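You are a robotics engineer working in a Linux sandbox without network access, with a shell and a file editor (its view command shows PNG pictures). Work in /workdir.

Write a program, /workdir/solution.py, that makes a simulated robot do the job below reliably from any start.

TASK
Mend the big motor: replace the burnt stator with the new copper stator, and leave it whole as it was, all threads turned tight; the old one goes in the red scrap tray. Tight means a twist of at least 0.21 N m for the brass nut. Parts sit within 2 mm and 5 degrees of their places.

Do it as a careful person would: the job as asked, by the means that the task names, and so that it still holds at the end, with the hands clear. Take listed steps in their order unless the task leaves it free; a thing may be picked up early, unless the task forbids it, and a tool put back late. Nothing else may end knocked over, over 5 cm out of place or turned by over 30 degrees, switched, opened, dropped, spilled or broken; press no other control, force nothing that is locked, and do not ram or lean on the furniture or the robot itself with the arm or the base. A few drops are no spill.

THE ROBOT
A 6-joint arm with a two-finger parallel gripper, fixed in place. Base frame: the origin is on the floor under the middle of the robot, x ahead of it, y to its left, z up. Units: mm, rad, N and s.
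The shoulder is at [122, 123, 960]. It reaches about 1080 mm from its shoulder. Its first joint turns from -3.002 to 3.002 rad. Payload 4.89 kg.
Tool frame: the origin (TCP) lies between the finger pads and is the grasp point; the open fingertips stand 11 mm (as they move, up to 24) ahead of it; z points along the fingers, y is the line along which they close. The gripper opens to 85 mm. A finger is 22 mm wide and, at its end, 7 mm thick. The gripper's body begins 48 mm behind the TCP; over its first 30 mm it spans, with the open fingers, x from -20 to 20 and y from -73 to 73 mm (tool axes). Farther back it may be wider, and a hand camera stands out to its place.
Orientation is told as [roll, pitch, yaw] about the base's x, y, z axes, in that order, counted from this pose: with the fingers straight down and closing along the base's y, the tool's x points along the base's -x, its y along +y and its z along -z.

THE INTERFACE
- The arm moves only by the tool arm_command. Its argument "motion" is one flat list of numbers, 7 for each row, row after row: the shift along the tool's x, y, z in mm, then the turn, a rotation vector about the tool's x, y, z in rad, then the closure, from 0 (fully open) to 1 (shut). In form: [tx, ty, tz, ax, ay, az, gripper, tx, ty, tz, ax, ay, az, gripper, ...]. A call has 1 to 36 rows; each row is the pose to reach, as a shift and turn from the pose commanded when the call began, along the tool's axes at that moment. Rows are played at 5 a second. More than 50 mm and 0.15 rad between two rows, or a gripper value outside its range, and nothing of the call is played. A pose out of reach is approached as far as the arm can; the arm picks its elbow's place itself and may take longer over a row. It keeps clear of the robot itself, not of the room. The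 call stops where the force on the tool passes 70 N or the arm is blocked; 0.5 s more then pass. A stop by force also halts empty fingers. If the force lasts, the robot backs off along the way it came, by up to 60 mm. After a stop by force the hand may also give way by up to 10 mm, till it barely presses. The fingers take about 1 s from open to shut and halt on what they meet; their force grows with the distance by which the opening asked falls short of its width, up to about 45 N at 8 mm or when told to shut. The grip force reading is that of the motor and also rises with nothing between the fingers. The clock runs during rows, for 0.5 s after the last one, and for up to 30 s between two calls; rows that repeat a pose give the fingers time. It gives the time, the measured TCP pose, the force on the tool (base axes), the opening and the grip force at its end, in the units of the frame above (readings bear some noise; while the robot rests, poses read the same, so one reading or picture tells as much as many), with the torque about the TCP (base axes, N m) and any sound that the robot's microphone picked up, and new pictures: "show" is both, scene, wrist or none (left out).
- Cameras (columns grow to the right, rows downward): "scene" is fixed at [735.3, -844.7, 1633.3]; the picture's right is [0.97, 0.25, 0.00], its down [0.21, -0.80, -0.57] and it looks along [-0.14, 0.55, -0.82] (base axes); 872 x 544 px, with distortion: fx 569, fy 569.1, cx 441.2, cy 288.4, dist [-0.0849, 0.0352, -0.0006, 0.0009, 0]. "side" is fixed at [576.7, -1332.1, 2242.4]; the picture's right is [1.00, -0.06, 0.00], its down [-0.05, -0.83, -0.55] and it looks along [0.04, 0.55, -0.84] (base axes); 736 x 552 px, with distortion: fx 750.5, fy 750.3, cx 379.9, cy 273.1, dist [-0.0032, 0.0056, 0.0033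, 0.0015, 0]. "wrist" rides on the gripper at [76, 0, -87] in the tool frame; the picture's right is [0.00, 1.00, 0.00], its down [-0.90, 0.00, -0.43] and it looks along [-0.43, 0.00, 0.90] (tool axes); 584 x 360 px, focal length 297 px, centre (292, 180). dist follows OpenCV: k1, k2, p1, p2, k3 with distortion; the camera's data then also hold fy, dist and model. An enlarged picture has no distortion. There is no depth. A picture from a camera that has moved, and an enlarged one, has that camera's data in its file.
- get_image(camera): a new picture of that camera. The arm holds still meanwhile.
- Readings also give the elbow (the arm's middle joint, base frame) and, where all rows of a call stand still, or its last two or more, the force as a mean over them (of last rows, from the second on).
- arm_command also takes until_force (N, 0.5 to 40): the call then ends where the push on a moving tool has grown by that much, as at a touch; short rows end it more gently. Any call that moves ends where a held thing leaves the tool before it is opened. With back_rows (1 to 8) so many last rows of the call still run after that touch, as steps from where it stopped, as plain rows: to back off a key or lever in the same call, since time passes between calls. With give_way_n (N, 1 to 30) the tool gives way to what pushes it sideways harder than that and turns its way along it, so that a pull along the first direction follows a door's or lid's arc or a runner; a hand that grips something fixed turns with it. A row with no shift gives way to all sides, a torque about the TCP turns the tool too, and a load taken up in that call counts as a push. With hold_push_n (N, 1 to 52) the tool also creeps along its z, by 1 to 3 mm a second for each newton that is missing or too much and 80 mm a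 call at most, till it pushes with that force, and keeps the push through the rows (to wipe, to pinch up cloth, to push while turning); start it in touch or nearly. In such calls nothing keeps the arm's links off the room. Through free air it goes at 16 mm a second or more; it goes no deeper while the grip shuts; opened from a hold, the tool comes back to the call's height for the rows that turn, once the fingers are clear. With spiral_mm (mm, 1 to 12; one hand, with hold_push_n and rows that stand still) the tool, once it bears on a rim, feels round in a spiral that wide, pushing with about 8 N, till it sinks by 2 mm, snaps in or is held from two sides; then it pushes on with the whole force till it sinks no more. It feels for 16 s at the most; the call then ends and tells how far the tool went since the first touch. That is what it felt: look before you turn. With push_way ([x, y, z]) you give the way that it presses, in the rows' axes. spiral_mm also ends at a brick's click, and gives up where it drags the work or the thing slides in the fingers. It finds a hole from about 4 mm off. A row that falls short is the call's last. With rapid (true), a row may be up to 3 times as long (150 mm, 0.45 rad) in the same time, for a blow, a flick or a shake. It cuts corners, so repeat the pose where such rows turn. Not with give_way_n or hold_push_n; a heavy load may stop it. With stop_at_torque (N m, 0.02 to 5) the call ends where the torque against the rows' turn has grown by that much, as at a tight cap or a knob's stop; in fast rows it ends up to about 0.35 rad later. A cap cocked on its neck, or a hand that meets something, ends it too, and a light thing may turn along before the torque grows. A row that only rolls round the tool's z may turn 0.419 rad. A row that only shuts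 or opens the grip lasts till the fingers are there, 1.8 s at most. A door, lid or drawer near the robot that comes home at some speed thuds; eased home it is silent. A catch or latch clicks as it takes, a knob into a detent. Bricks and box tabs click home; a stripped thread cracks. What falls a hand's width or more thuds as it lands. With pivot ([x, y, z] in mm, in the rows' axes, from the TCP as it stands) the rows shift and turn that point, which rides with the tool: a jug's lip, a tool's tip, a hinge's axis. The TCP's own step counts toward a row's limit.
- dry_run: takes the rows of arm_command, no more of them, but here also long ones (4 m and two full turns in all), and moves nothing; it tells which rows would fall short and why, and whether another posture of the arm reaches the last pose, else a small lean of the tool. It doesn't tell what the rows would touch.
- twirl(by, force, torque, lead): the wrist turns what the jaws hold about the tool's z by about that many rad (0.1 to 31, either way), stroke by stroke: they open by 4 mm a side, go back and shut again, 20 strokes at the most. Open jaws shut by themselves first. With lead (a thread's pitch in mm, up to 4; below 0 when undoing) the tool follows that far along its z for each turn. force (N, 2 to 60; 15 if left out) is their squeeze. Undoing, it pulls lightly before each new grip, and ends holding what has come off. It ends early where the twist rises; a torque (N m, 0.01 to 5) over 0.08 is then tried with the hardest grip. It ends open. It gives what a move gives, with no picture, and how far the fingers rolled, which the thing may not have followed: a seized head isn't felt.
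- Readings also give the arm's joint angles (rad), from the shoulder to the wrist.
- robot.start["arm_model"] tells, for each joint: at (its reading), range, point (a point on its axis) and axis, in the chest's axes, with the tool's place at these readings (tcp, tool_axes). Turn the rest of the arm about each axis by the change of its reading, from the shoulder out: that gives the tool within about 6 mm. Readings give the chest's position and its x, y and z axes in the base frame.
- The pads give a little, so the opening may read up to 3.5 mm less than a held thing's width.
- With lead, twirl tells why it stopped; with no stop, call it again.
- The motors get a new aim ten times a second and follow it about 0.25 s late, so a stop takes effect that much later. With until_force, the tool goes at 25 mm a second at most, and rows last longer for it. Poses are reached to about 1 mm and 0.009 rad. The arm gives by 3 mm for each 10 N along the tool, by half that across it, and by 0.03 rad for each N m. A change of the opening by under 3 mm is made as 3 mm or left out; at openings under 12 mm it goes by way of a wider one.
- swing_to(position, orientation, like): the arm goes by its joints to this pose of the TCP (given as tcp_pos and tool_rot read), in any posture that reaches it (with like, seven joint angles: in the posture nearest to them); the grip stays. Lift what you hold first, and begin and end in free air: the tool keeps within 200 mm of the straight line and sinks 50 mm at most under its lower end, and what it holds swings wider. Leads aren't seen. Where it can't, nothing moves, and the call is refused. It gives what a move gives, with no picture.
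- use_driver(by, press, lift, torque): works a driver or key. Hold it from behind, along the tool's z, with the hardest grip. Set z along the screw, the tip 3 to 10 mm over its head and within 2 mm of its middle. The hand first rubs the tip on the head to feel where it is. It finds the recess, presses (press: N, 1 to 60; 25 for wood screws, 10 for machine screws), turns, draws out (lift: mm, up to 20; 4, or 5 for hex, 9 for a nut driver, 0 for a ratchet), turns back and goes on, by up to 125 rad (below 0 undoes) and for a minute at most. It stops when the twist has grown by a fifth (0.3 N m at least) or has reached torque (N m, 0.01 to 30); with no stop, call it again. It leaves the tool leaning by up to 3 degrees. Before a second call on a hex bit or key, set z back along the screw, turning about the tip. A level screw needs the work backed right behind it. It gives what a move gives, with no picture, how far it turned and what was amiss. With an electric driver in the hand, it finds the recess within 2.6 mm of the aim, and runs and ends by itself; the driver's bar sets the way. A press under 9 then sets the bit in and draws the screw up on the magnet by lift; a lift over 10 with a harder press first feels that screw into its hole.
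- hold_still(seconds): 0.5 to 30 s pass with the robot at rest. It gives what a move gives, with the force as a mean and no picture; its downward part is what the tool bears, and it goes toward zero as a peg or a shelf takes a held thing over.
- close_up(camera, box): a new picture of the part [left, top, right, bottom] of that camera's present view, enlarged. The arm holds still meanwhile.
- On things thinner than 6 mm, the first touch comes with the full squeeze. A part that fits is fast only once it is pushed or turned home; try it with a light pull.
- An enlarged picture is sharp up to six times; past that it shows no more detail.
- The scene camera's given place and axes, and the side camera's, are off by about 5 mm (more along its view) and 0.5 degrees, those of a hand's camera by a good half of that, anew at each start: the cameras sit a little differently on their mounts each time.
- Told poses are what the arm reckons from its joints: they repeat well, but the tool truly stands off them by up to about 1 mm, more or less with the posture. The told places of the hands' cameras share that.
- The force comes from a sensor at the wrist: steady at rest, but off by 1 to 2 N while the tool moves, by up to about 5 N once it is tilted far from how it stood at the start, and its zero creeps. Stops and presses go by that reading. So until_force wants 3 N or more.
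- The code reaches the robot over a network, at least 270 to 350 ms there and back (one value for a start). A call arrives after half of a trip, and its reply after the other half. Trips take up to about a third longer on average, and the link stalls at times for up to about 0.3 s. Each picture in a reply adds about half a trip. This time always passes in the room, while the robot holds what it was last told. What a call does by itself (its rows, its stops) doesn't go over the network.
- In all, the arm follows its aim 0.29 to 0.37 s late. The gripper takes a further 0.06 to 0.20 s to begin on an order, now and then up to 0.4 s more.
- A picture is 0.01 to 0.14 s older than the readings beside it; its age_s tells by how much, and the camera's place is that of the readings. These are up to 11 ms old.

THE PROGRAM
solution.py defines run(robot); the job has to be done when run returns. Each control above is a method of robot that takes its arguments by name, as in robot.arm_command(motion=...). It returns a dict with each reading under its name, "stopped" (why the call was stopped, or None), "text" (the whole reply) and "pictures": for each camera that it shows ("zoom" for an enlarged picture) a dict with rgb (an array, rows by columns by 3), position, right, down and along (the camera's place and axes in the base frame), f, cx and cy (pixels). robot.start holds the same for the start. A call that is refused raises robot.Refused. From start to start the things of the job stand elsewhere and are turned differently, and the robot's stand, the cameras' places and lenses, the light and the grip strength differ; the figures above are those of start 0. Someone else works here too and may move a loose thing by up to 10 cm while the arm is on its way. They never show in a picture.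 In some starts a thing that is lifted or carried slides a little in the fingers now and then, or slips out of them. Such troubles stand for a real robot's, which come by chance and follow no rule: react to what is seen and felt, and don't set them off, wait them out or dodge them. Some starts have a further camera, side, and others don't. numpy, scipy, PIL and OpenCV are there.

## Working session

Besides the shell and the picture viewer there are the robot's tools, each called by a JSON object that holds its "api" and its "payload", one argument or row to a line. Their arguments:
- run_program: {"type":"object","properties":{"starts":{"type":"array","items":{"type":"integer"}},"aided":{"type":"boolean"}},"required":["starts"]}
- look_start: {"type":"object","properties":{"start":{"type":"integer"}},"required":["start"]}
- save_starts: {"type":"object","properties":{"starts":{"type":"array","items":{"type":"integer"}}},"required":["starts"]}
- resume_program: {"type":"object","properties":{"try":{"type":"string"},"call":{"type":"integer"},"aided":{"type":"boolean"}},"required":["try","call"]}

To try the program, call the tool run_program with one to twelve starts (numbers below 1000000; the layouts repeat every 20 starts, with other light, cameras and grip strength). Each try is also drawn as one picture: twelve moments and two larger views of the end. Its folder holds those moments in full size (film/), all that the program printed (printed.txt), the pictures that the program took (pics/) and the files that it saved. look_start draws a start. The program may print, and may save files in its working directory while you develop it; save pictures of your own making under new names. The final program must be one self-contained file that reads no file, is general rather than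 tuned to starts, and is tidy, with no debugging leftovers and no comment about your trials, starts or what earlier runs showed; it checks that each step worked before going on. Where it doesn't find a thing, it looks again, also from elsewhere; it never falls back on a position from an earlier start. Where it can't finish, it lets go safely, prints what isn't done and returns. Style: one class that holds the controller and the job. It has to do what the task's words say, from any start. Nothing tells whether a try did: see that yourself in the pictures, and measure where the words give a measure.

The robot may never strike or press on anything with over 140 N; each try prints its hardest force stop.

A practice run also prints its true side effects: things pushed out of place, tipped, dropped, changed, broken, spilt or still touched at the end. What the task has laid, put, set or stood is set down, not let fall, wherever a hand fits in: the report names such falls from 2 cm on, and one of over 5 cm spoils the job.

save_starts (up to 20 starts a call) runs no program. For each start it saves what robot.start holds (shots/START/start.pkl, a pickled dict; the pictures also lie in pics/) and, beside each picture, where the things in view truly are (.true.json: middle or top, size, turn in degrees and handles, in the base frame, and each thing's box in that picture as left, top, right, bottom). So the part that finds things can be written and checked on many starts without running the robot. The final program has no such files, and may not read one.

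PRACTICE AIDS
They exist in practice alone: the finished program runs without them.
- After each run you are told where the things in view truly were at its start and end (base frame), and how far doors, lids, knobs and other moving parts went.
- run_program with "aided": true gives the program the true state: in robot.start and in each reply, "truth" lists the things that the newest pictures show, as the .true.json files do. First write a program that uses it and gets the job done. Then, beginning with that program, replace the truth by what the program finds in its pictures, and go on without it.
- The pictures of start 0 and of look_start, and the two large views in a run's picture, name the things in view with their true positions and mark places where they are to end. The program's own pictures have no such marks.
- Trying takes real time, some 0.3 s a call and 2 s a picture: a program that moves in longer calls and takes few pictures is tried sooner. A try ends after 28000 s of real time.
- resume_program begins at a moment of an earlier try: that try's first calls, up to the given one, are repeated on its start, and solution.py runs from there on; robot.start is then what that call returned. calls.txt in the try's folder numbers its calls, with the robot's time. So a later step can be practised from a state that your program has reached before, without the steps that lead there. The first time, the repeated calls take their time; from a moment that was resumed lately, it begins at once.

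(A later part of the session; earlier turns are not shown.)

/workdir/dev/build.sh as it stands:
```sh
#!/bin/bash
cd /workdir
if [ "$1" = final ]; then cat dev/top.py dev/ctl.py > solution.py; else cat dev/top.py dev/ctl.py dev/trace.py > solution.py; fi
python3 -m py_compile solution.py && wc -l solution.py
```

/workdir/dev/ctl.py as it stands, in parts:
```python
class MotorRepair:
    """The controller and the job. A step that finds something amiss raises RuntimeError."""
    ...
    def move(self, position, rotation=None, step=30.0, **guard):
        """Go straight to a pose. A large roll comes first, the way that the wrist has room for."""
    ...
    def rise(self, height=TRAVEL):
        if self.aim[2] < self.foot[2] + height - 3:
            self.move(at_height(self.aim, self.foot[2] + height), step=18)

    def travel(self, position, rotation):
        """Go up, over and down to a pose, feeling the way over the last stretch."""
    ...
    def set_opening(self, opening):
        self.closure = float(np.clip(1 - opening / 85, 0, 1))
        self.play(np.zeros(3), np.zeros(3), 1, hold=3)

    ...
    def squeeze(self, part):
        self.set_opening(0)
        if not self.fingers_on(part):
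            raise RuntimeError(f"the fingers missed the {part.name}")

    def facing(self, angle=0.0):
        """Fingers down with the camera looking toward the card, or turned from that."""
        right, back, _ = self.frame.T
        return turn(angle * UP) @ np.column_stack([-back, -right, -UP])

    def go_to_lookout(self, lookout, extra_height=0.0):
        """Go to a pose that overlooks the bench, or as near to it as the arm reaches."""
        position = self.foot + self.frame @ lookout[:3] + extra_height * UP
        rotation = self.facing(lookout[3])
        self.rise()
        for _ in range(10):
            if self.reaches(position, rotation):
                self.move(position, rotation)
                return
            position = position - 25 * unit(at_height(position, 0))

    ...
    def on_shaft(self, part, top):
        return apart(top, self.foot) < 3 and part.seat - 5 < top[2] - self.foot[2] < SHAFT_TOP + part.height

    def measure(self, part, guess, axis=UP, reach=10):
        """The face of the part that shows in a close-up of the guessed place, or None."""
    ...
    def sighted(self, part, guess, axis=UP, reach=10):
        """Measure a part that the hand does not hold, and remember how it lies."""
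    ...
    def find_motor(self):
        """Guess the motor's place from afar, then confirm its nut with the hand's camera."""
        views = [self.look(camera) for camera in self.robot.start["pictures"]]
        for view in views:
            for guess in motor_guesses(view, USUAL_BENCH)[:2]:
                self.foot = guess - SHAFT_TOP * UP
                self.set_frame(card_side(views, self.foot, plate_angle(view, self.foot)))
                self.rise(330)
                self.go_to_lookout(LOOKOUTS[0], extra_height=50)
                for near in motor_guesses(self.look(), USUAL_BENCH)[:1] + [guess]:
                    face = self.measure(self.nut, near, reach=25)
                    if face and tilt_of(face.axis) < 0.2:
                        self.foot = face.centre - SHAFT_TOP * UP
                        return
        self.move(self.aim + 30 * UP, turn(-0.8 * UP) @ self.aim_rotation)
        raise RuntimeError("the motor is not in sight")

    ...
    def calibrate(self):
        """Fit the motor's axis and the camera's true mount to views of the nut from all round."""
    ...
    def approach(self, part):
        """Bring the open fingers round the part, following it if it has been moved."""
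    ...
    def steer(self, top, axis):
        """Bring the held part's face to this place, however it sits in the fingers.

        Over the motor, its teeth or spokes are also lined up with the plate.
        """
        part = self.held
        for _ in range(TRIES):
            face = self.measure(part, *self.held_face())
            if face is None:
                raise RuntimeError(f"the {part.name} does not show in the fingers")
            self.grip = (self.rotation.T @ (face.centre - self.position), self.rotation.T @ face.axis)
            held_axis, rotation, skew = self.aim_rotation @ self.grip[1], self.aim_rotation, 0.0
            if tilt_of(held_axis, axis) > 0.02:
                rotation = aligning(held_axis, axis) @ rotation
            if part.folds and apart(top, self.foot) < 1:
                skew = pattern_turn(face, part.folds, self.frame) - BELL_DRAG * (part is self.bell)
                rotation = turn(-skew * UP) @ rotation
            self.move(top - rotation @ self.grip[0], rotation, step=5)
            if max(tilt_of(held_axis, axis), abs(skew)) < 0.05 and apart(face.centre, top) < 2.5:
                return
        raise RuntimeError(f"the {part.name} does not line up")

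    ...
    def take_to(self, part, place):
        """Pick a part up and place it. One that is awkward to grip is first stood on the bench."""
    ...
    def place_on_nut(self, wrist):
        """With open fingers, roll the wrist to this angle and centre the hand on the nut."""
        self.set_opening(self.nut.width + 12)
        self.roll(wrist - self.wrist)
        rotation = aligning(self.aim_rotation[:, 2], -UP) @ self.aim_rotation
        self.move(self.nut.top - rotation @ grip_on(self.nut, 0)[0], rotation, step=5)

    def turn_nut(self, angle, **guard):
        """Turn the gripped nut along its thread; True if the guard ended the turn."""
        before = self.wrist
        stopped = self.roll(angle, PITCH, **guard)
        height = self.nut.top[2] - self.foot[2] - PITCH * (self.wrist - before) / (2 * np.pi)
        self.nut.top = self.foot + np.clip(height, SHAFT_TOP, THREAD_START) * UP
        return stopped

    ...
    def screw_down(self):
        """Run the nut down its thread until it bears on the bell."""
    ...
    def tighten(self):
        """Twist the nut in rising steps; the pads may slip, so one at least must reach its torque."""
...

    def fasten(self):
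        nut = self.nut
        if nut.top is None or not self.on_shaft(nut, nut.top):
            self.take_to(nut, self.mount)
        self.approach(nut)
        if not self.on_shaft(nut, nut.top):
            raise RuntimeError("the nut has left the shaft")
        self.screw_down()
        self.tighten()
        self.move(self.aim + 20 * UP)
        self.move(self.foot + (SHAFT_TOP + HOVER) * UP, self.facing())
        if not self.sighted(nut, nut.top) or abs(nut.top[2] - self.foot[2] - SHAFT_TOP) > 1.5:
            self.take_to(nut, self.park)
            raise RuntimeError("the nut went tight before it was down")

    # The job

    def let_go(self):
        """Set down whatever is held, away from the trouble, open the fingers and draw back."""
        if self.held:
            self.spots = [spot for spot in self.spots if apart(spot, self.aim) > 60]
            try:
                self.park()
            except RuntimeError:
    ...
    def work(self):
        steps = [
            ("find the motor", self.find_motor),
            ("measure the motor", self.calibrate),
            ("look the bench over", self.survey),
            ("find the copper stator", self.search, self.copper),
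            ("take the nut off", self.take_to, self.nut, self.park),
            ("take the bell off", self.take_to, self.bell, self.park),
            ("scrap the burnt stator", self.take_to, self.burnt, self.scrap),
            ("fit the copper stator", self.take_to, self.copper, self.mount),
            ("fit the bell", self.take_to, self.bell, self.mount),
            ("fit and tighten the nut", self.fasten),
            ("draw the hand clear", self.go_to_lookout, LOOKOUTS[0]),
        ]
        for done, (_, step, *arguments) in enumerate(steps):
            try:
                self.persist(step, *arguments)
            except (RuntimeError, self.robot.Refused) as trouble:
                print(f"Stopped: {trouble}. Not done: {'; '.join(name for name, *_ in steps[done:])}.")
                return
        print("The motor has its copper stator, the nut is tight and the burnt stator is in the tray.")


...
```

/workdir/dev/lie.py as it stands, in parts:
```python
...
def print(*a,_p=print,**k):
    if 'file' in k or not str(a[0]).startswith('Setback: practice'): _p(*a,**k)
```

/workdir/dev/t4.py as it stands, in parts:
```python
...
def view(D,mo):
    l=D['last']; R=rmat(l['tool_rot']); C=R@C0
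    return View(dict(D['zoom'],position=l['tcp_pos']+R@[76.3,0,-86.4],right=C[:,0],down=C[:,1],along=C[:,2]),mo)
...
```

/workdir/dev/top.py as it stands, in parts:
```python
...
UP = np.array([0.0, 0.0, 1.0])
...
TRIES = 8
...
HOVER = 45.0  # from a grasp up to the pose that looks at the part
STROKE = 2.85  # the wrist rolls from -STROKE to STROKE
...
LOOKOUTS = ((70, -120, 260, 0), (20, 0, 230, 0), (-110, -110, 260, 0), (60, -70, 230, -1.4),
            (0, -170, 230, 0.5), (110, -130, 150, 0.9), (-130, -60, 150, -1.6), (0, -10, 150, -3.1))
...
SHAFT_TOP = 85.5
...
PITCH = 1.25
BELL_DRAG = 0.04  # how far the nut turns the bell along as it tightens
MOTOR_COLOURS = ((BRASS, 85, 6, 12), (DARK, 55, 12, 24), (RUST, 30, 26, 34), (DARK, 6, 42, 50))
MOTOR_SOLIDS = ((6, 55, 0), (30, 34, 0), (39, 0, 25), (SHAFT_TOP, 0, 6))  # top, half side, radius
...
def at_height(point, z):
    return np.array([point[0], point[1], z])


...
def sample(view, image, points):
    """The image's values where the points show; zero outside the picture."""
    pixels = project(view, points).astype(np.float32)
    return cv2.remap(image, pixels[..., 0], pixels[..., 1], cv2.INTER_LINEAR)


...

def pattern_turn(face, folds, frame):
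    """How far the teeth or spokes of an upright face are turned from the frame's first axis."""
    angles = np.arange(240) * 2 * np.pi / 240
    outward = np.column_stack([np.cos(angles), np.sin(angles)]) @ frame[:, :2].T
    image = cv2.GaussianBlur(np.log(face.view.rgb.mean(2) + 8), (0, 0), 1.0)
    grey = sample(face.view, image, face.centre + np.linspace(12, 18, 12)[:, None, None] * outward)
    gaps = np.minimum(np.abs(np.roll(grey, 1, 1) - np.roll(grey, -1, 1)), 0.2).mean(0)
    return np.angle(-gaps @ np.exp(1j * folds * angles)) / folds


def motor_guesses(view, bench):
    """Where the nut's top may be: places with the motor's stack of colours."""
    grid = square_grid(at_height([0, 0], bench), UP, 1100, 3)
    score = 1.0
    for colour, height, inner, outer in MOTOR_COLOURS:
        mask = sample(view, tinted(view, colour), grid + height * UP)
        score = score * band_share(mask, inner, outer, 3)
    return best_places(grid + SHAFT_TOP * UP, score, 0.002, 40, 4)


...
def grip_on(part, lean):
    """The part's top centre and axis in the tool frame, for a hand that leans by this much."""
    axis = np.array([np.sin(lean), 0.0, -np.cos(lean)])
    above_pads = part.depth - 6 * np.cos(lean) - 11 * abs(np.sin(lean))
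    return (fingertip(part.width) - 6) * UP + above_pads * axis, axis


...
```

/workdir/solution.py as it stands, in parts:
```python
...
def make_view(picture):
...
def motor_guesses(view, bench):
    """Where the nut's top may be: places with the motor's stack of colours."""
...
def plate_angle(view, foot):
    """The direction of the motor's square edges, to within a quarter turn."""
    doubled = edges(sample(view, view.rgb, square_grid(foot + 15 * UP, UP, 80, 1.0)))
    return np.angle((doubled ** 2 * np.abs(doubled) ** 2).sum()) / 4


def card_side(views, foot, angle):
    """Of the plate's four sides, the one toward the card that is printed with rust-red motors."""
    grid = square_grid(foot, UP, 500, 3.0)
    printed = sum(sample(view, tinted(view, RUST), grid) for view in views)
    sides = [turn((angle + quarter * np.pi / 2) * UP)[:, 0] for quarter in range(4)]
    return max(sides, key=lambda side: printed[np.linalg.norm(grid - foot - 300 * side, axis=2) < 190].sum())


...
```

```bash
cd /workdir && python3 - <<'E'
t=open('dev/top.py').read(); c=open('dev/ctl.py').read()
def sub(s,a,b):
    assert s.count(a)==1,(s.count(a),a); return s.replace(a,b)
t=sub(t,'''BELL_DRAG = 0.04  # how far the nut turns the bell along as it tightens
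''','''BELL_DRAG = 0.06  # about how far the nut turns the bell along as it tightens
BELL_SKEW = 0.05  # how far the bell's spokes may end from the plate's edges
''')
a=t.index('def pattern_turn'); b=t.index('def motor_guesses')
t=t[:a]+'''def pattern_turn(view, centre, folds, frame, radii=(12, 18), degrees=360):
    """How far teeth or spokes are turned from the frame's first axis, judged on an arc clockwise from it."""
    angles = -np.radians(np.arange(-1.5, degrees + 1.5, 1.5))
    outward = np.column_stack([np.cos(angles), np.sin(angles)]) @ frame[:, :2].T
    image = cv2.GaussianBlur(np.log(view.rgb.mean(2) + 8), (0, 0), 1.0)
    grey = sample(view, image, centre + np.linspace(*radii, 12)[:, None, None] * outward)
    gaps = np.minimum(np.abs(grey[:, 2:] - grey[:, :-2]), 0.2).mean(0)
    return np.angle(-gaps @ np.exp(1j * folds * angles[1:-1])) / folds


'''+t[b:]
c=sub(c,'''                skew = pattern_turn(face, part.folds, self.frame) - BELL_DRAG * (part is self.bell)
''','''                lead = BELL_DRAG if part is self.bell else 0.0
                skew = pattern_turn(face.view, face.centre, part.folds, self.frame) - lead
''')
a=c.index('    def fasten(self):'); b=c.index('    # The job')
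c=c[:a]+'''    def hover_over_nut(self):
        self.move(at_height(self.aim, self.nut.top[2] + 30), step=10)
        self.move(self.foot + (SHAFT_TOP + HOVER) * UP, self.facing())

    def bell_skew(self):
        """How far the bell is turned, by the spokes that show between the nut and the camera."""
        face = self.measure(self.nut, self.nut.top)
        if face is None:
            raise RuntimeError("the nut does not show on the motor")
        centre = face.centre - self.nut.height * UP
        return pattern_turn(face.view, centre, self.bell.folds, self.frame, radii=(16.5, 19), degrees=180)

    def reset_bell(self, lead):
        """Slacken the nut and turn the bell till its spokes stand this far ahead of their place."""
        bell = self.bell
        self.nut.top = self.foot + SHAFT_TOP * UP
        self.place_on_nut(STROKE)
        self.squeeze(self.nut)
        self.turn_nut(-2 * STROKE)
        self.set_opening(bell.width + 20)
        self.hover_over_nut()
        for _ in range(3):
            excess = self.bell_skew() - lead
            if abs(excess) < BELL_SKEW / 2:
                return
            self.travel(self.foot + bell.seat * UP - self.facing() @ grip_on(bell, 0)[0], self.facing())
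            self.squeeze(bell)
            self.play(np.zeros(3), excess * UP, 10, stop_at_torque=0.3)
            self.set_opening(bell.width + 20)
            self.hover_over_nut()

    def fasten(self):
        """Put the nut on and tighten it. If that leaves the bell askew, allow for it and tighten anew."""
        nut, lead = self.nut, BELL_DRAG
        if nut.top is None or not self.on_shaft(nut, nut.top):
            self.take_to(nut, self.mount)
        self.approach(nut)
        if not self.on_shaft(nut, nut.top):
            raise RuntimeError("the nut has left the shaft")
        for attempt in range(TRIES):
            if attempt:
                self.reset_bell(lead)
            self.screw_down()
            self.tighten()
            self.hover_over_nut()
            if not self.sighted(nut, nut.top) or abs(nut.top[2] - self.foot[2] - SHAFT_TOP) > 1.5:
                self.take_to(nut, self.park)
                raise RuntimeError("the nut went tight before it was down")
            skew = self.bell_skew()
            if abs(skew) < BELL_SKEW:
                return
            lead = np.clip(lead - 0.7 * skew, 0, 3 * BELL_DRAG)
        raise RuntimeError("the bell does not stay lined up")

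'''+c[b:]
open('dev/top.py','w').write(t); open('dev/ctl.py','w').write(c)
E
cat > dev/x_reset.py <<'E'


def run(robot):
    m = MotorRepair(robot)
    m.find_motor(); m.calibrate()
    def yaw():
        rep = robot.get_image(camera="wrist")
        t = {t["name"]: t for t in rep["truth"] if "centre" in t}
        return t.get("large motor bell", {}).get("yaw")
    m.travel(m.foot + (SHAFT_TOP + HOVER) * UP, m.facing())
    print("frame %.1f" % np.degrees(np.arctan2(m.frame[1, 0], m.frame[0, 0])), "start", yaw(), "%.1f" % np.degrees(m.bell_skew()))
    pl = m.play
    def play(shift, swing, count, hold=0, **g):
        r = pl(shift, swing, count, hold, **g)
        if g.get("stop_at_torque") == 0.3: print("   turn %.1f" % np.degrees(swing[2]), r, m.reading["wrist_torque"], m.reading["contact_force"])
        return r
    m.play = play
    for lead in (0.06, 0.12, 0.0, 0.18, 0.09, 0.09):
        m.reset_bell(lead)
        a = yaw(); am = np.degrees(m.bell_skew())
        m.screw_down(); m.tighten(); m.hover_over_nut()
        print("lead %.1f: set true %s seen %.1f -> tight true %s seen %.1f" % (np.degrees(lead), a, am, yaw(), np.degrees(m.bell_skew())))
    m.rise()
E
cat dev/top.py dev/ctl.py dev/x_reset.py > solution.py && python3 -m py_compile solution.py && echo ok; for d in 033_start413 033_start415 033_start417; do tail -1 runs/$d/calls.txt; done
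```

```text
ok
315 613.9 s arm_command
286 583.5 s arm_command
407 766.4 s arm_command
```

{"api": "resume_program", "payload": {
  "try": "033_start415",
  "call": 286,
  "aided": true
}}

```text
start 415: the program crashed; ended at 584 s after 0 calls; force stops 0; side effects: none; picture: runs/035_start415/film.png
truly, at the start (base frame, mm): copper stator middle [728.0, -460.0, 751.0], turned 57.0 degrees; large motor bell middle [643.0, -332.0, 795.0], turned -45.0 degrees; brass nut middle [643.0, -332.0, 818.0], turned -45.0 degrees; burnt stator middle [643.0, -332.0, 790.0], turned -45.0 degrees; red scrap tray top [530.0, -205.0, 744.0], turned -45.0 degrees
truly, at the end (base frame, mm): copper stator middle [644.0, -332.0, 790.0], turned 45.0 degrees; large motor bell middle [643.0, -332.0, 795.0], turned -50.0 degrees; brass nut middle [643.0, -332.0, 818.0], turned -58.0 degrees; burnt stator middle [529.0, -206.0, 755.0], turned -45.0 degrees; red scrap tray top [530.0, -205.0, 744.0], turned -45.0 degrees; leaflet middle [819.0, -216.0, 873.0], turned -51.0 degrees; red banana plug middle [851.0, -575.0, 746.0], turned -45.0 degrees; red scrap tray middle [530.0, -205.0, 752.0], turned -45.0 degrees; red test lead middle [816.0, -654.0, 743.0]; red banana plug middle [894.0, -619.0, 746.0], turned -45.0 degrees
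Traceback (most recent call last):
  File "solution.py", line 1056, in run
    m = MotorRepair(robot)
  File "solution.py", line 422, in __init__
    eye = make_view(robot.start["pictures"]["wrist"])
                    ~~~~~~~~~~~~~~~~~~~~~~~^^^^^^^^^
KeyError: 'wrist'
```

```bash
cd /workdir && python3 - <<'E'
s=open('dev/x_reset.py').read()
s=s.replace("    m = MotorRepair(robot)\n","""    if "wrist" not in robot.start.get("pictures", {}):
        robot.start["pictures"] = {c: robot.get_image(camera=c)["pictures"][c] for c in ("wrist", "scene")}
    m = MotorRepair(robot)
""")
open('dev/x_reset.py','w').write(s)
E
cat dev/top.py dev/ctl.py dev/x_reset.py > solution.py && python3 -m py_compile solution.py && echo ok
```

```text
ok
```

{"api": "resume_program", "payload": {
  "try": "033_start415",
  "call": 286,
  "aided": true
}}

```text
start 415: the program crashed; ended at 596 s after 8 calls; force stops 1, the hardest at 96 N; side effects: none; picture: runs/036_start415/film.png
truly, at the start (base frame, mm): copper stator middle [728.0, -460.0, 751.0], turned 57.0 degrees; large motor bell middle [643.0, -332.0, 795.0], turned -45.0 degrees; brass nut middle [643.0, -332.0, 818.0], turned -45.0 degrees; burnt stator middle [643.0, -332.0, 790.0], turned -45.0 degrees; red scrap tray top [530.0, -205.0, 744.0], turned -45.0 degrees
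truly, at the end (base frame, mm): copper stator middle [644.0, -332.0, 790.0], turned 45.0 degrees; large motor bell middle [643.0, -332.0, 795.0], turned -50.0 degrees; brass nut middle [643.0, -332.0, 818.0], turned -58.0 degrees; burnt stator middle [529.0, -206.0, 755.0], turned -45.0 degrees; red scrap tray top [530.0, -205.0, 744.0], turned -45.0 degrees; leaflet middle [819.0, -216.0, 873.0], turned -51.0 degrees; red scrap tray middle [530.0, -205.0, 752.0], turned -45.0 degrees
Traceback (most recent call last):
  File "solution.py", line 1059, in run
    m.find_motor(); m.calibrate()
    ~~~~~~~~~~~~^^
  File "solution.py", line 660, in find_motor
    self.go_to_lookout(LOOKOUTS[0], extra_height=50)
    ~~~~~~~~~~~~~~~~~~^^^^^^^^^^^^^^^^^^^^^^^^^^^^^^
  File "solution.py", line 524, in go_to_lookout
    self.move(position, rotation)
    ~~~~~~~~~^^^^^^^^^^^^^^^^^^^^
  File "solution.py", line 482, in move
    return self.play(shift, swing, min(count, 35), hold=1, **guard)
           ~~~~~~~~~^^^^^^^^^^^^^^^^^^^^^^^^^^^^^^^^^^^^^^^^^^^^^^^
  File "solution.py", line 464, in play
    raise RuntimeError(f"a move ended early ({stopped or 'out of reach'})")
RuntimeError: a move ended early (stopped in row 16: the force on the tool passed its limit at 96 N (the readings are from after the stop); the commanded pose is now the measured one)
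```

{"api": "resume_program", "payload": {
  "try": "033_start413",
  "call": 315,
  "aided": true
}}

```text
start 413: the program crashed; ended at 619 s after 5 calls; force stops 0; side effects: none; picture: runs/037_start413/film.png
truly, at the start (base frame, mm): copper stator middle [849.0, -565.0, 751.0], turned -2.0 degrees; large motor bell middle [750.0, -438.0, 795.0], turned -45.0 degrees; brass nut middle [750.0, -438.0, 818.0], turned -45.0 degrees; burnt stator middle [750.0, -438.0, 790.0], turned -45.0 degrees; red scrap tray top [636.0, -311.0, 744.0], turned -45.0 degrees; door lever middle [679.0, 130.0, 1021.0], turned to -0.0 degrees (shut 0.0, open 40.0); red scrap tray middle [636.0, -311.0, 752.0], turned -45.0 degrees
truly, at the end (base frame, mm): copper stator middle [750.0, -438.0, 790.0], turned 16.0 degrees; large motor bell middle [750.0, -438.0, 795.0], turned -41.0 degrees; brass nut middle [750.0, -438.0, 818.0], turned -54.0 degrees; burnt stator middle [634.0, -313.0, 755.0], turned -45.0 degrees; red scrap tray top [636.0, -311.0, 744.0], turned -45.0 degrees; red banana plug middle [957.0, -681.0, 746.0], turned -45.0 degrees; red scrap tray middle [636.0, -311.0, 752.0], turned -45.0 degrees; leaflet middle [899.0, -276.0, 873.0], turned -44.0 degrees; red test lead middle [922.0, -760.0, 743.0]; red banana plug middle [1001.0, -725.0, 746.0], turned -45.0 degrees
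truly, parts that move: door lever turns from 0 (shut) to 40 (open) degrees: -0 at the start, -0 to -0 on the way, -0 at the end
Traceback (most recent call last):
  File "solution.py", line 1059, in run
    m.find_motor(); m.calibrate()
    ~~~~~~~~~~~~^^
  File "solution.py", line 659, in find_motor
    self.rise(330)
    ~~~~~~~~~^^^^^
  File "solution.py", line 486, in rise
    self.move(at_height(self.aim, self.foot[2] + height), step=18)
    ~~~~~~~~~^^^^^^^^^^^^^^^^^^^^^^^^^^^^^^^^^^^^^^^^^^^^^^^^^^^^^
  File "solution.py", line 482, in move
    return self.play(shift, swing, min(count, 35), hold=1, **guard)
           ~~~~~~~~~^^^^^^^^^^^^^^^^^^^^^^^^^^^^^^^^^^^^^^^^^^^^^^^
  File "solution.py", line 464, in play
    raise RuntimeError(f"a move ended early ({stopped or 'out of reach'})")
RuntimeError: a move ended early (out of reach)
```

View /workdir/runs/036_start415/film.png

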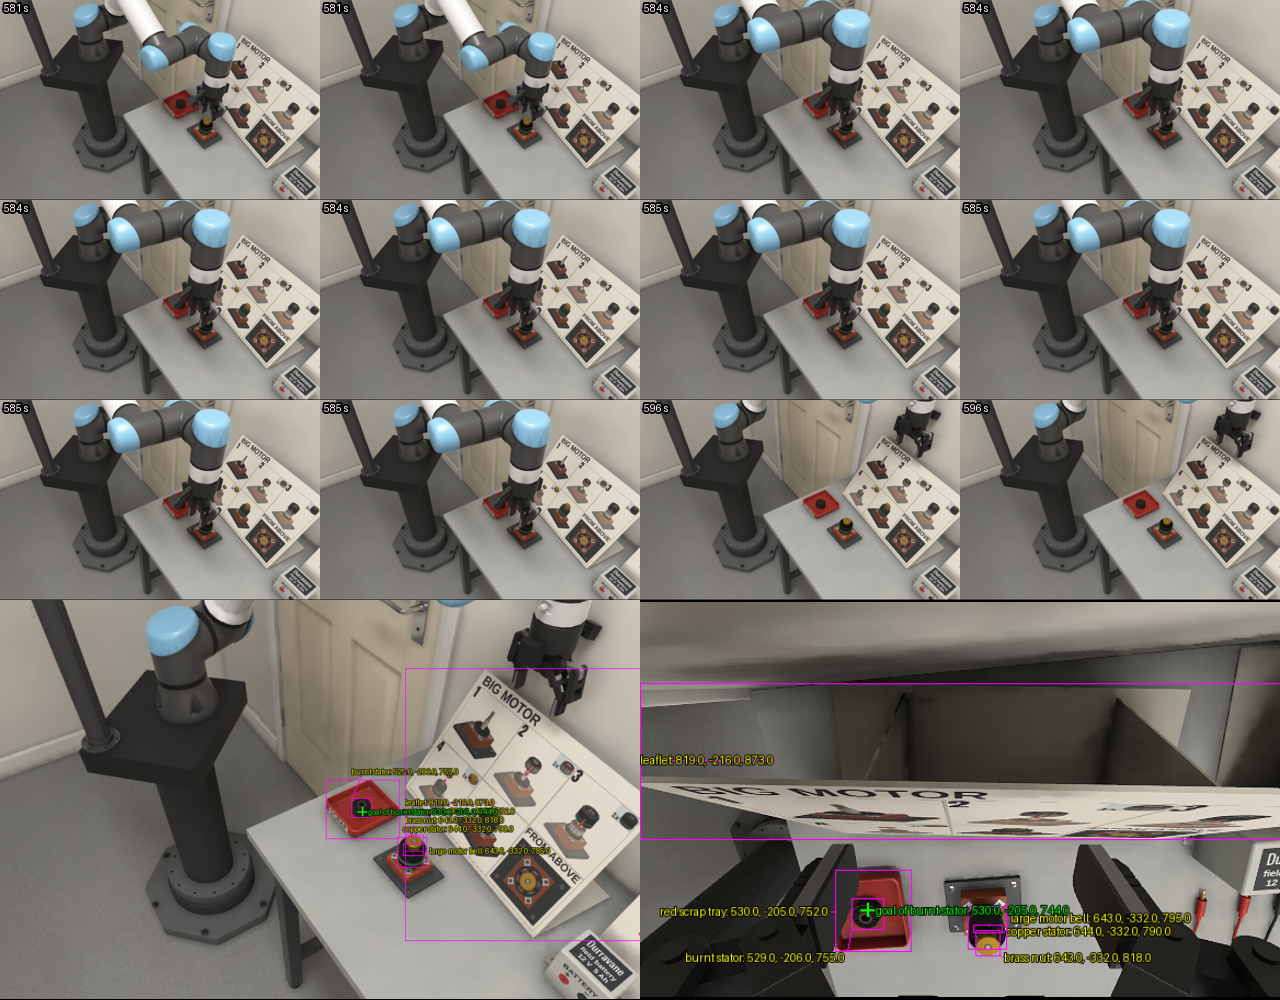

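```bash
cd /workdir && ls runs/036_start415/pics runs/037_start413/pics | tr '\n' ' '; tail -9 runs/036_start415/calls.txt; cat > dev/fm.py <<'E'
import sys, glob, json, cv2, numpy as np
sys.path.insert(0,'/workdir')
import solution as S
np.set_printoptions(precision=1,suppress=True)
def load(p):
    j=json.load(open(p[:-4]+'.json')); j['rgb']=cv2.imread(p)[...,::-1]
    return S.make_view(j)
for d in sys.argv[1:]:
    ps=[p for p in sorted(glob.glob(d+'/pics/*.png')) if 'zoom' not in p]
    views=[load(p) for p in ps]
    for p,v in zip(ps,views):
        g=S.motor_guesses(v,740)
        print(p,g[:2])
        if g:
            foot=g[0]-S.SHAFT_TOP*S.UP
            print('   back',S.card_side(views[-2:],foot,S.plate_angle(v,foot))*10)
E
python3 dev/fm.py runs/036_start415 runs/037_start413
```

```text
runs/036_start415/pics: 336_wrist.json 336_wrist.png 337_scene.json 337_scene.png 338_wrist.json 338_wrist.png 339_scene.json 339_scene.png  runs/037_start413/pics: 364_wrist.json 364_wrist.png 365_scene.json 365_scene.png 366_wrist.json 366_wrist.png 367_scene.json 367_scene.png 286 583.5 s arm_command
287 583.9 s get_image
288 584.4 s get_image
289 584.9 s get_image
290 585.4 s get_image
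291 588.2 s arm_command
292 588.5 s dry_run
293 591.6 s arm_command
294 595.4 s arm_command
runs/036_start415/pics/336_wrist.png [array([ 795. , -228. ,  825.5])]
   back [-7.7 -6.4  0. ]
runs/036_start415/pics/337_scene.png [array([ 645. , -339. ,  825.5]), array([ 783. , -225. ,  825.5])]
   back [7.  7.1 0. ]
runs/036_start415/pics/338_wrist.png [array([ 795. , -228. ,  825.5])]
   back [-7.7 -6.4  0. ]
runs/036_start415/pics/339_scene.png [array([ 645. , -339. ,  825.5]), array([ 783. , -225. ,  825.5])]
   back [7.  7.1 0. ]
runs/037_start413/pics/364_wrist.png [array([ 873. , -294. ,  825.5]), array([ 918. , -441. ,  825.5])]
   back [-6.7 -7.4  0. ]
runs/037_start413/pics/365_scene.png [array([ 723. , -423. ,  825.5])]
   back [6.3 7.7 0. ]
runs/037_start413/pics/366_wrist.png [array([ 873. , -294. ,  825.5]), array([ 918. , -441. ,  825.5])]
   back [-6.7 -7.4  0. ]
runs/037_start413/pics/367_scene.png [array([ 723. , -423. ,  825.5])]
   back [6.3 7.8 0. ]
```

```bash
cd /workdir && python3 - <<'E'
c=open('dev/ctl.py').read()
def sub(s,a,b):
    assert s.count(a)==1,(s.count(a),a); return s.replace(a,b)
c=sub(c,'def go_to_lookout(self, lookout, extra_height=0.0):','def go_to_lookout(self, lookout, extra_height=0.0, **guard):')
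c=sub(c,'''                self.move(position, rotation)
                return
''','''                self.move(position, rotation, **guard)
                return
''')
c=sub(c,'''                self.rise(330)
                self.go_to_lookout(LOOKOUTS[0], extra_height=50)
''','''                self.rise(310)
                self.go_to_lookout(LOOKOUTS[0], extra_height=50, until_force=15)
''')
c=sub(c,'''"""Guess the motor's place from afar, then confirm its nut with the hand's camera."""''','''"""Guess the motor's place from afar, feel the way there and confirm its nut from close by."""''')
open('dev/ctl.py','w').write(c)
s=open('dev/x_reset.py').read()
s=s.replace('("wrist", "scene")}\n    m = MotorRepair(robot)\n','("scene", "wrist")}\n    m = MotorRepair(robot)\n    m.move(np.array([434.0, -200.0, 1030.0]))\n')
open('dev/x_reset.py','w').write(s)
E
cat dev/top.py dev/ctl.py dev/x_reset.py > solution.py && python3 -m py_compile solution.py && echo ok; tail -28 solution.py | head -10
```

```text
ok
def run(robot):
    MotorRepair(robot).work()


def run(robot):
    if "wrist" not in robot.start.get("pictures", {}):
        robot.start["pictures"] = {c: robot.get_image(camera=c)["pictures"][c] for c in ("scene", "wrist")}
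    m = MotorRepair(robot)
    m.move(np.array([434.0, -200.0, 1030.0]))
    m.find_motor(); m.calibrate()
```

{"api": "resume_program", "payload": {
  "try": "033_start415",
  "call": 286,
  "aided": true
}}

```text
start 415: the program ran to its end; ended at 1407 s after 323 calls; force stops 0; side effects: none; picture: runs/038_start415/film.png
truly, at the start (base frame, mm): copper stator middle [728.0, -460.0, 751.0], turned 57.0 degrees; large motor bell middle [643.0, -332.0, 795.0], turned -45.0 degrees; brass nut middle [643.0, -332.0, 818.0], turned -45.0 degrees; burnt stator middle [643.0, -332.0, 790.0], turned -45.0 degrees; red scrap tray top [530.0, -205.0, 744.0], turned -45.0 degrees
truly, at the end (base frame, mm): copper stator middle [644.0, -332.0, 790.0], turned 45.0 degrees; large motor bell middle [643.0, -332.0, 795.0], turned -44.0 degrees; brass nut middle [643.0, -332.0, 818.0], turned -55.0 degrees; burnt stator middle [529.0, -206.0, 755.0], turned -45.0 degrees; red scrap tray top [530.0, -205.0, 744.0], turned -45.0 degrees; leaflet middle [819.0, -216.0, 873.0], turned -51.0 degrees; red scrap tray middle [530.0, -205.0, 752.0], turned -45.0 degrees; red banana plug middle [851.0, -575.0, 746.0], turned -45.0 degrees; red test lead middle [816.0, -654.0, 743.0]; red banana plug middle [894.0, -619.0, 746.0], turned -45.0 degrees
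frame -44.8 start -50.0 -5.2
   turn -7.0 False [0.09, -0.1, 0.01] [-0.7, -0.8, -0.4]
   turn 1.5 False [0.04, -0.04, 0.01] [-0.4, -0.4, -0.1]
lead 3.4: set true -43.0 seen 3.0 -> tight true -49.0 seen -4.9
   turn -10.3 False [0.05, -0.09, -0.01] [-0.6, -0.4, -0.5]
   turn 1.9 False [0.01, -0.02, 0.0] [-0.2, -0.1, -0.2]
lead 6.9: set true -39.0 seen 6.7 -> tight true -41.0 seen 5.3
   turn 7.0 False [-0.01, -0.02, 0.02] [-0.3, 0.1, -0.4]
lead 0.0: set true -45.0 seen -0.4 -> tight true -53.0 seen -9.4
   turn -17.8 False [0.01, -0.16, -0.01] [-1.2, -0.2, -0.2]
   turn 2.1 False [0.11, -0.08, 0.03] [-0.5, -0.8, -0.1]
lead 10.3: set true -36.0 seen 10.8 -> tight true -36.0 seen 10.2
   turn 7.7 False [0.0, -0.02, 0.02] [-0.3, 0.1, -0.2]
lead 5.2: set true -41.0 seen 4.8 -> tight true -44.0 seen 1.6
lead 5.2: set true -41.0 seen 4.4 -> tight true -44.0 seen 0.6
```

{"api": "resume_program", "payload": {
  "try": "033_start413",
  "call": 315,
  "aided": true
}}

```text
start 413: the program ran to its end; ended at 1404 s after 307 calls; force stops 0; side effects: none; picture: runs/039_start413/film.png
truly, at the start (base frame, mm): copper stator middle [849.0, -565.0, 751.0], turned -2.0 degrees; large motor bell middle [750.0, -438.0, 795.0], turned -45.0 degrees; brass nut middle [750.0, -438.0, 818.0], turned -45.0 degrees; burnt stator middle [750.0, -438.0, 790.0], turned -45.0 degrees; red scrap tray top [636.0, -311.0, 744.0], turned -45.0 degrees; door lever middle [679.0, 130.0, 1021.0], turned to -0.0 degrees (shut 0.0, open 40.0); red scrap tray middle [636.0, -311.0, 752.0], turned -45.0 degrees
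truly, at the end (base frame, mm): copper stator middle [750.0, -438.0, 790.0], turned 16.0 degrees; large motor bell middle [750.0, -438.0, 795.0], turned -42.0 degrees; brass nut middle [750.0, -438.0, 818.0], turned -53.0 degrees; burnt stator middle [634.0, -313.0, 755.0], turned -45.0 degrees; red scrap tray top [636.0, -311.0, 744.0], turned -45.0 degrees; red scrap tray middle [636.0, -311.0, 752.0], turned -45.0 degrees; leaflet middle [899.0, -276.0, 873.0], turned -44.0 degrees; red banana plug middle [957.0, -681.0, 746.0], turned -45.0 degrees; red test lead middle [922.0, -760.0, 743.0]; red banana plug middle [1001.0, -725.0, 746.0], turned -45.0 degrees
truly, parts that move: door lever turns from 0 (shut) to 40 (open) degrees: -0 at the start, -0 to -0 on the way, -0 at the end
frame -44.2 start -41.0 4.3
   turn 2.7 False [0.02, -0.09, 0.03] [-0.6, 0.0, 0.6]
lead 3.4: set true -42.0 seen 3.2 -> tight true -47.0 seen -3.9
   turn -7.0 False [0.03, -0.06, 0.02] [-0.4, -0.2, 0.1]
lead 6.9: set true -38.0 seen 7.0 -> tight true -40.0 seen 5.9
   turn 7.5 False [-0.01, -0.14, 0.0] [-0.9, 0.2, 0.0]
   turn -1.5 False [0.02, -0.03, 0.02] [-0.3, -0.1, 0.4]
lead 0.0: set true -44.0 seen 0.5 -> tight true -49.0 seen -5.5
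   turn -13.3 False [0.06, -0.08, 0.03] [-0.6, -0.3, 0.4]
lead 10.3: set true -34.0 seen 11.6 -> tight true -34.0 seen 10.8
   turn 7.4 False [-0.01, -0.12, 0.02] [-0.9, 0.0, 0.5]
lead 5.2: set true -40.0 seen 5.3 -> tight true -43.0 seen 2.8
lead 5.2: set true -40.0 seen 5.5 -> tight true -42.0 seen 2.4
```

```bash
cd /workdir && python3 - <<'E'
t=open('dev/top.py').read(); c=open('dev/ctl.py').read()
def sub(s,a,b):
    assert s.count(a)==1,(s.count(a),a); return s.replace(a,b)
t=sub(t,'BELL_DRAG = 0.06 ','BELL_DRAG = 0.07 ')
c=sub(c,'lead = np.clip(lead - 0.7 * skew, 0, 3 * BELL_DRAG)','lead = np.clip(lead - 0.5 * skew, -BELL_DRAG, 2.5 * BELL_DRAG)')
c=sub(c,'("fit and tighten the nut", self.fasten)','("tighten the nut with the bell lined up", self.fasten)')
open('dev/top.py','w').write(t); open('dev/ctl.py','w').write(c)
E
dev/build.sh final && cp solution.py dev/final_v4.py && md5sum solution.py && awk 'length>112{print FILENAME": "FNR": "length}' solution.py; diff dev/final_v3.py solution.py
```

```text
1052 solution.py
dee67a974d0694c185bcbc65c3733132  solution.py
48c48,49
< BELL_DRAG = 0.04  # how far the nut turns the bell along as it tightens
---
> BELL_DRAG = 0.07  # about how far the nut turns the bell along as it tightens
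> BELL_SKEW = 0.05  # how far the bell's spokes may end from the plate's edges
265,267c266,268
< def pattern_turn(face, folds, frame):
<     """How far the teeth or spokes of an upright face are turned from the frame's first axis."""
<     angles = np.arange(240) * 2 * np.pi / 240
---
> def pattern_turn(view, centre, folds, frame, radii=(12, 18), degrees=360):
>     """How far teeth or spokes are turned from the frame's first axis, judged on an arc clockwise from it."""
>     angles = -np.radians(np.arange(-1.5, degrees + 1.5, 1.5))
269,272c270,273
<     image = cv2.GaussianBlur(np.log(face.view.rgb.mean(2) + 8), (0, 0), 1.0)
<     grey = sample(face.view, image, face.centre + np.linspace(12, 18, 12)[:, None, None] * outward)
<     gaps = np.minimum(np.abs(np.roll(grey, 1, 1) - np.roll(grey, -1, 1)), 0.2).mean(0)
<     return np.angle(-gaps @ np.exp(1j * folds * angles)) / folds
---
>     image = cv2.GaussianBlur(np.log(view.rgb.mean(2) + 8), (0, 0), 1.0)
>     grey = sample(view, image, centre + np.linspace(*radii, 12)[:, None, None] * outward)
>     gaps = np.minimum(np.abs(grey[:, 2:] - grey[:, :-2]), 0.2).mean(0)
>     return np.angle(-gaps @ np.exp(1j * folds * angles[1:-1])) / folds
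516c517
<     def go_to_lookout(self, lookout, extra_height=0.0):
---
>     def go_to_lookout(self, lookout, extra_height=0.0, **guard):
523c524
<                 self.move(position, rotation)
---
>                 self.move(position, rotation, **guard)
652c653
<         """Guess the motor's place from afar, then confirm its nut with the hand's camera."""
---
>         """Guess the motor's place from afar, feel the way there and confirm its nut from close by."""
658,659c659,660
<                 self.rise(330)
<                 self.go_to_lookout(LOOKOUTS[0], extra_height=50)
---
>                 self.rise(310)
>                 self.go_to_lookout(LOOKOUTS[0], extra_height=50, until_force=15)
787c788,789
<                 skew = pattern_turn(face, part.folds, self.frame) - BELL_DRAG * (part is self.bell)
---
>                 lead = BELL_DRAG if part is self.bell else 0.0
>                 skew = pattern_turn(face.view, face.centre, part.folds, self.frame) - lead
943a946,976
>     def hover_over_nut(self):
>         self.move(at_height(self.aim, self.nut.top[2] + 30), step=10)
>         self.move(self.foot + (SHAFT_TOP + HOVER) * UP, self.facing())
> 
>     def bell_skew(self):
>         """How far the bell is turned, by the spokes that show between the nut and the camera."""
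>         face = self.measure(self.nut, self.nut.top)
>         if face is None:
>             raise RuntimeError("the nut does not show on the motor")
>         centre = face.centre - self.nut.height * UP
>         return pattern_turn(face.view, centre, self.bell.folds, self.frame, radii=(16.5, 19), degrees=180)
> 
>     def reset_bell(self, lead):
>         """Slacken the nut and turn the bell till its spokes stand this far ahead of their place."""
>         bell = self.bell
>         self.nut.top = self.foot + SHAFT_TOP * UP
>         self.place_on_nut(STROKE)
>         self.squeeze(self.nut)
>         self.turn_nut(-2 * STROKE)
>         self.set_opening(bell.width + 20)
>         self.hover_over_nut()
>         for _ in range(3):
>             excess = self.bell_skew() - lead
>             if abs(excess) < BELL_SKEW / 2:
>                 return
>             self.travel(self.foot + bell.seat * UP - self.facing() @ grip_on(bell, 0)[0], self.facing())
>             self.squeeze(bell)
>             self.play(np.zeros(3), excess * UP, 10, stop_at_torque=0.3)
>             self.set_opening(bell.width + 20)
>             self.hover_over_nut()
> 
945c978,979
<         nut = self.nut
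---
>         """Put the nut on and tighten it. If that leaves the bell askew, allow for it and tighten anew."""
>         nut, lead = self.nut, BELL_DRAG
951,957c985,998
<         self.screw_down()
<         self.tighten()
<         self.move(self.aim + 20 * UP)
<         self.move(self.foot + (SHAFT_TOP + HOVER) * UP, self.facing())
<         if not self.sighted(nut, nut.top) or abs(nut.top[2] - self.foot[2] - SHAFT_TOP) > 1.5:
<             self.take_to(nut, self.park)
<             raise RuntimeError("the nut went tight before it was down")
---
>         for attempt in range(TRIES):
>             if attempt:
>                 self.reset_bell(lead)
>             self.screw_down()
>             self.tighten()
>             self.hover_over_nut()
>             if not self.sighted(nut, nut.top) or abs(nut.top[2] - self.foot[2] - SHAFT_TOP) > 1.5:
>                 self.take_to(nut, self.park)
>                 raise RuntimeError("the nut went tight before it was down")
>             skew = self.bell_skew()
>             if abs(skew) < BELL_SKEW:
>                 return
>             lead = np.clip(lead - 0.5 * skew, -BELL_DRAG, 2.5 * BELL_DRAG)
>         raise RuntimeError("the bell does not stay lined up")
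998c1039
<             ("fit and tighten the nut", self.fasten),
---
>             ("tighten the nut with the bell lined up", self.fasten),
```

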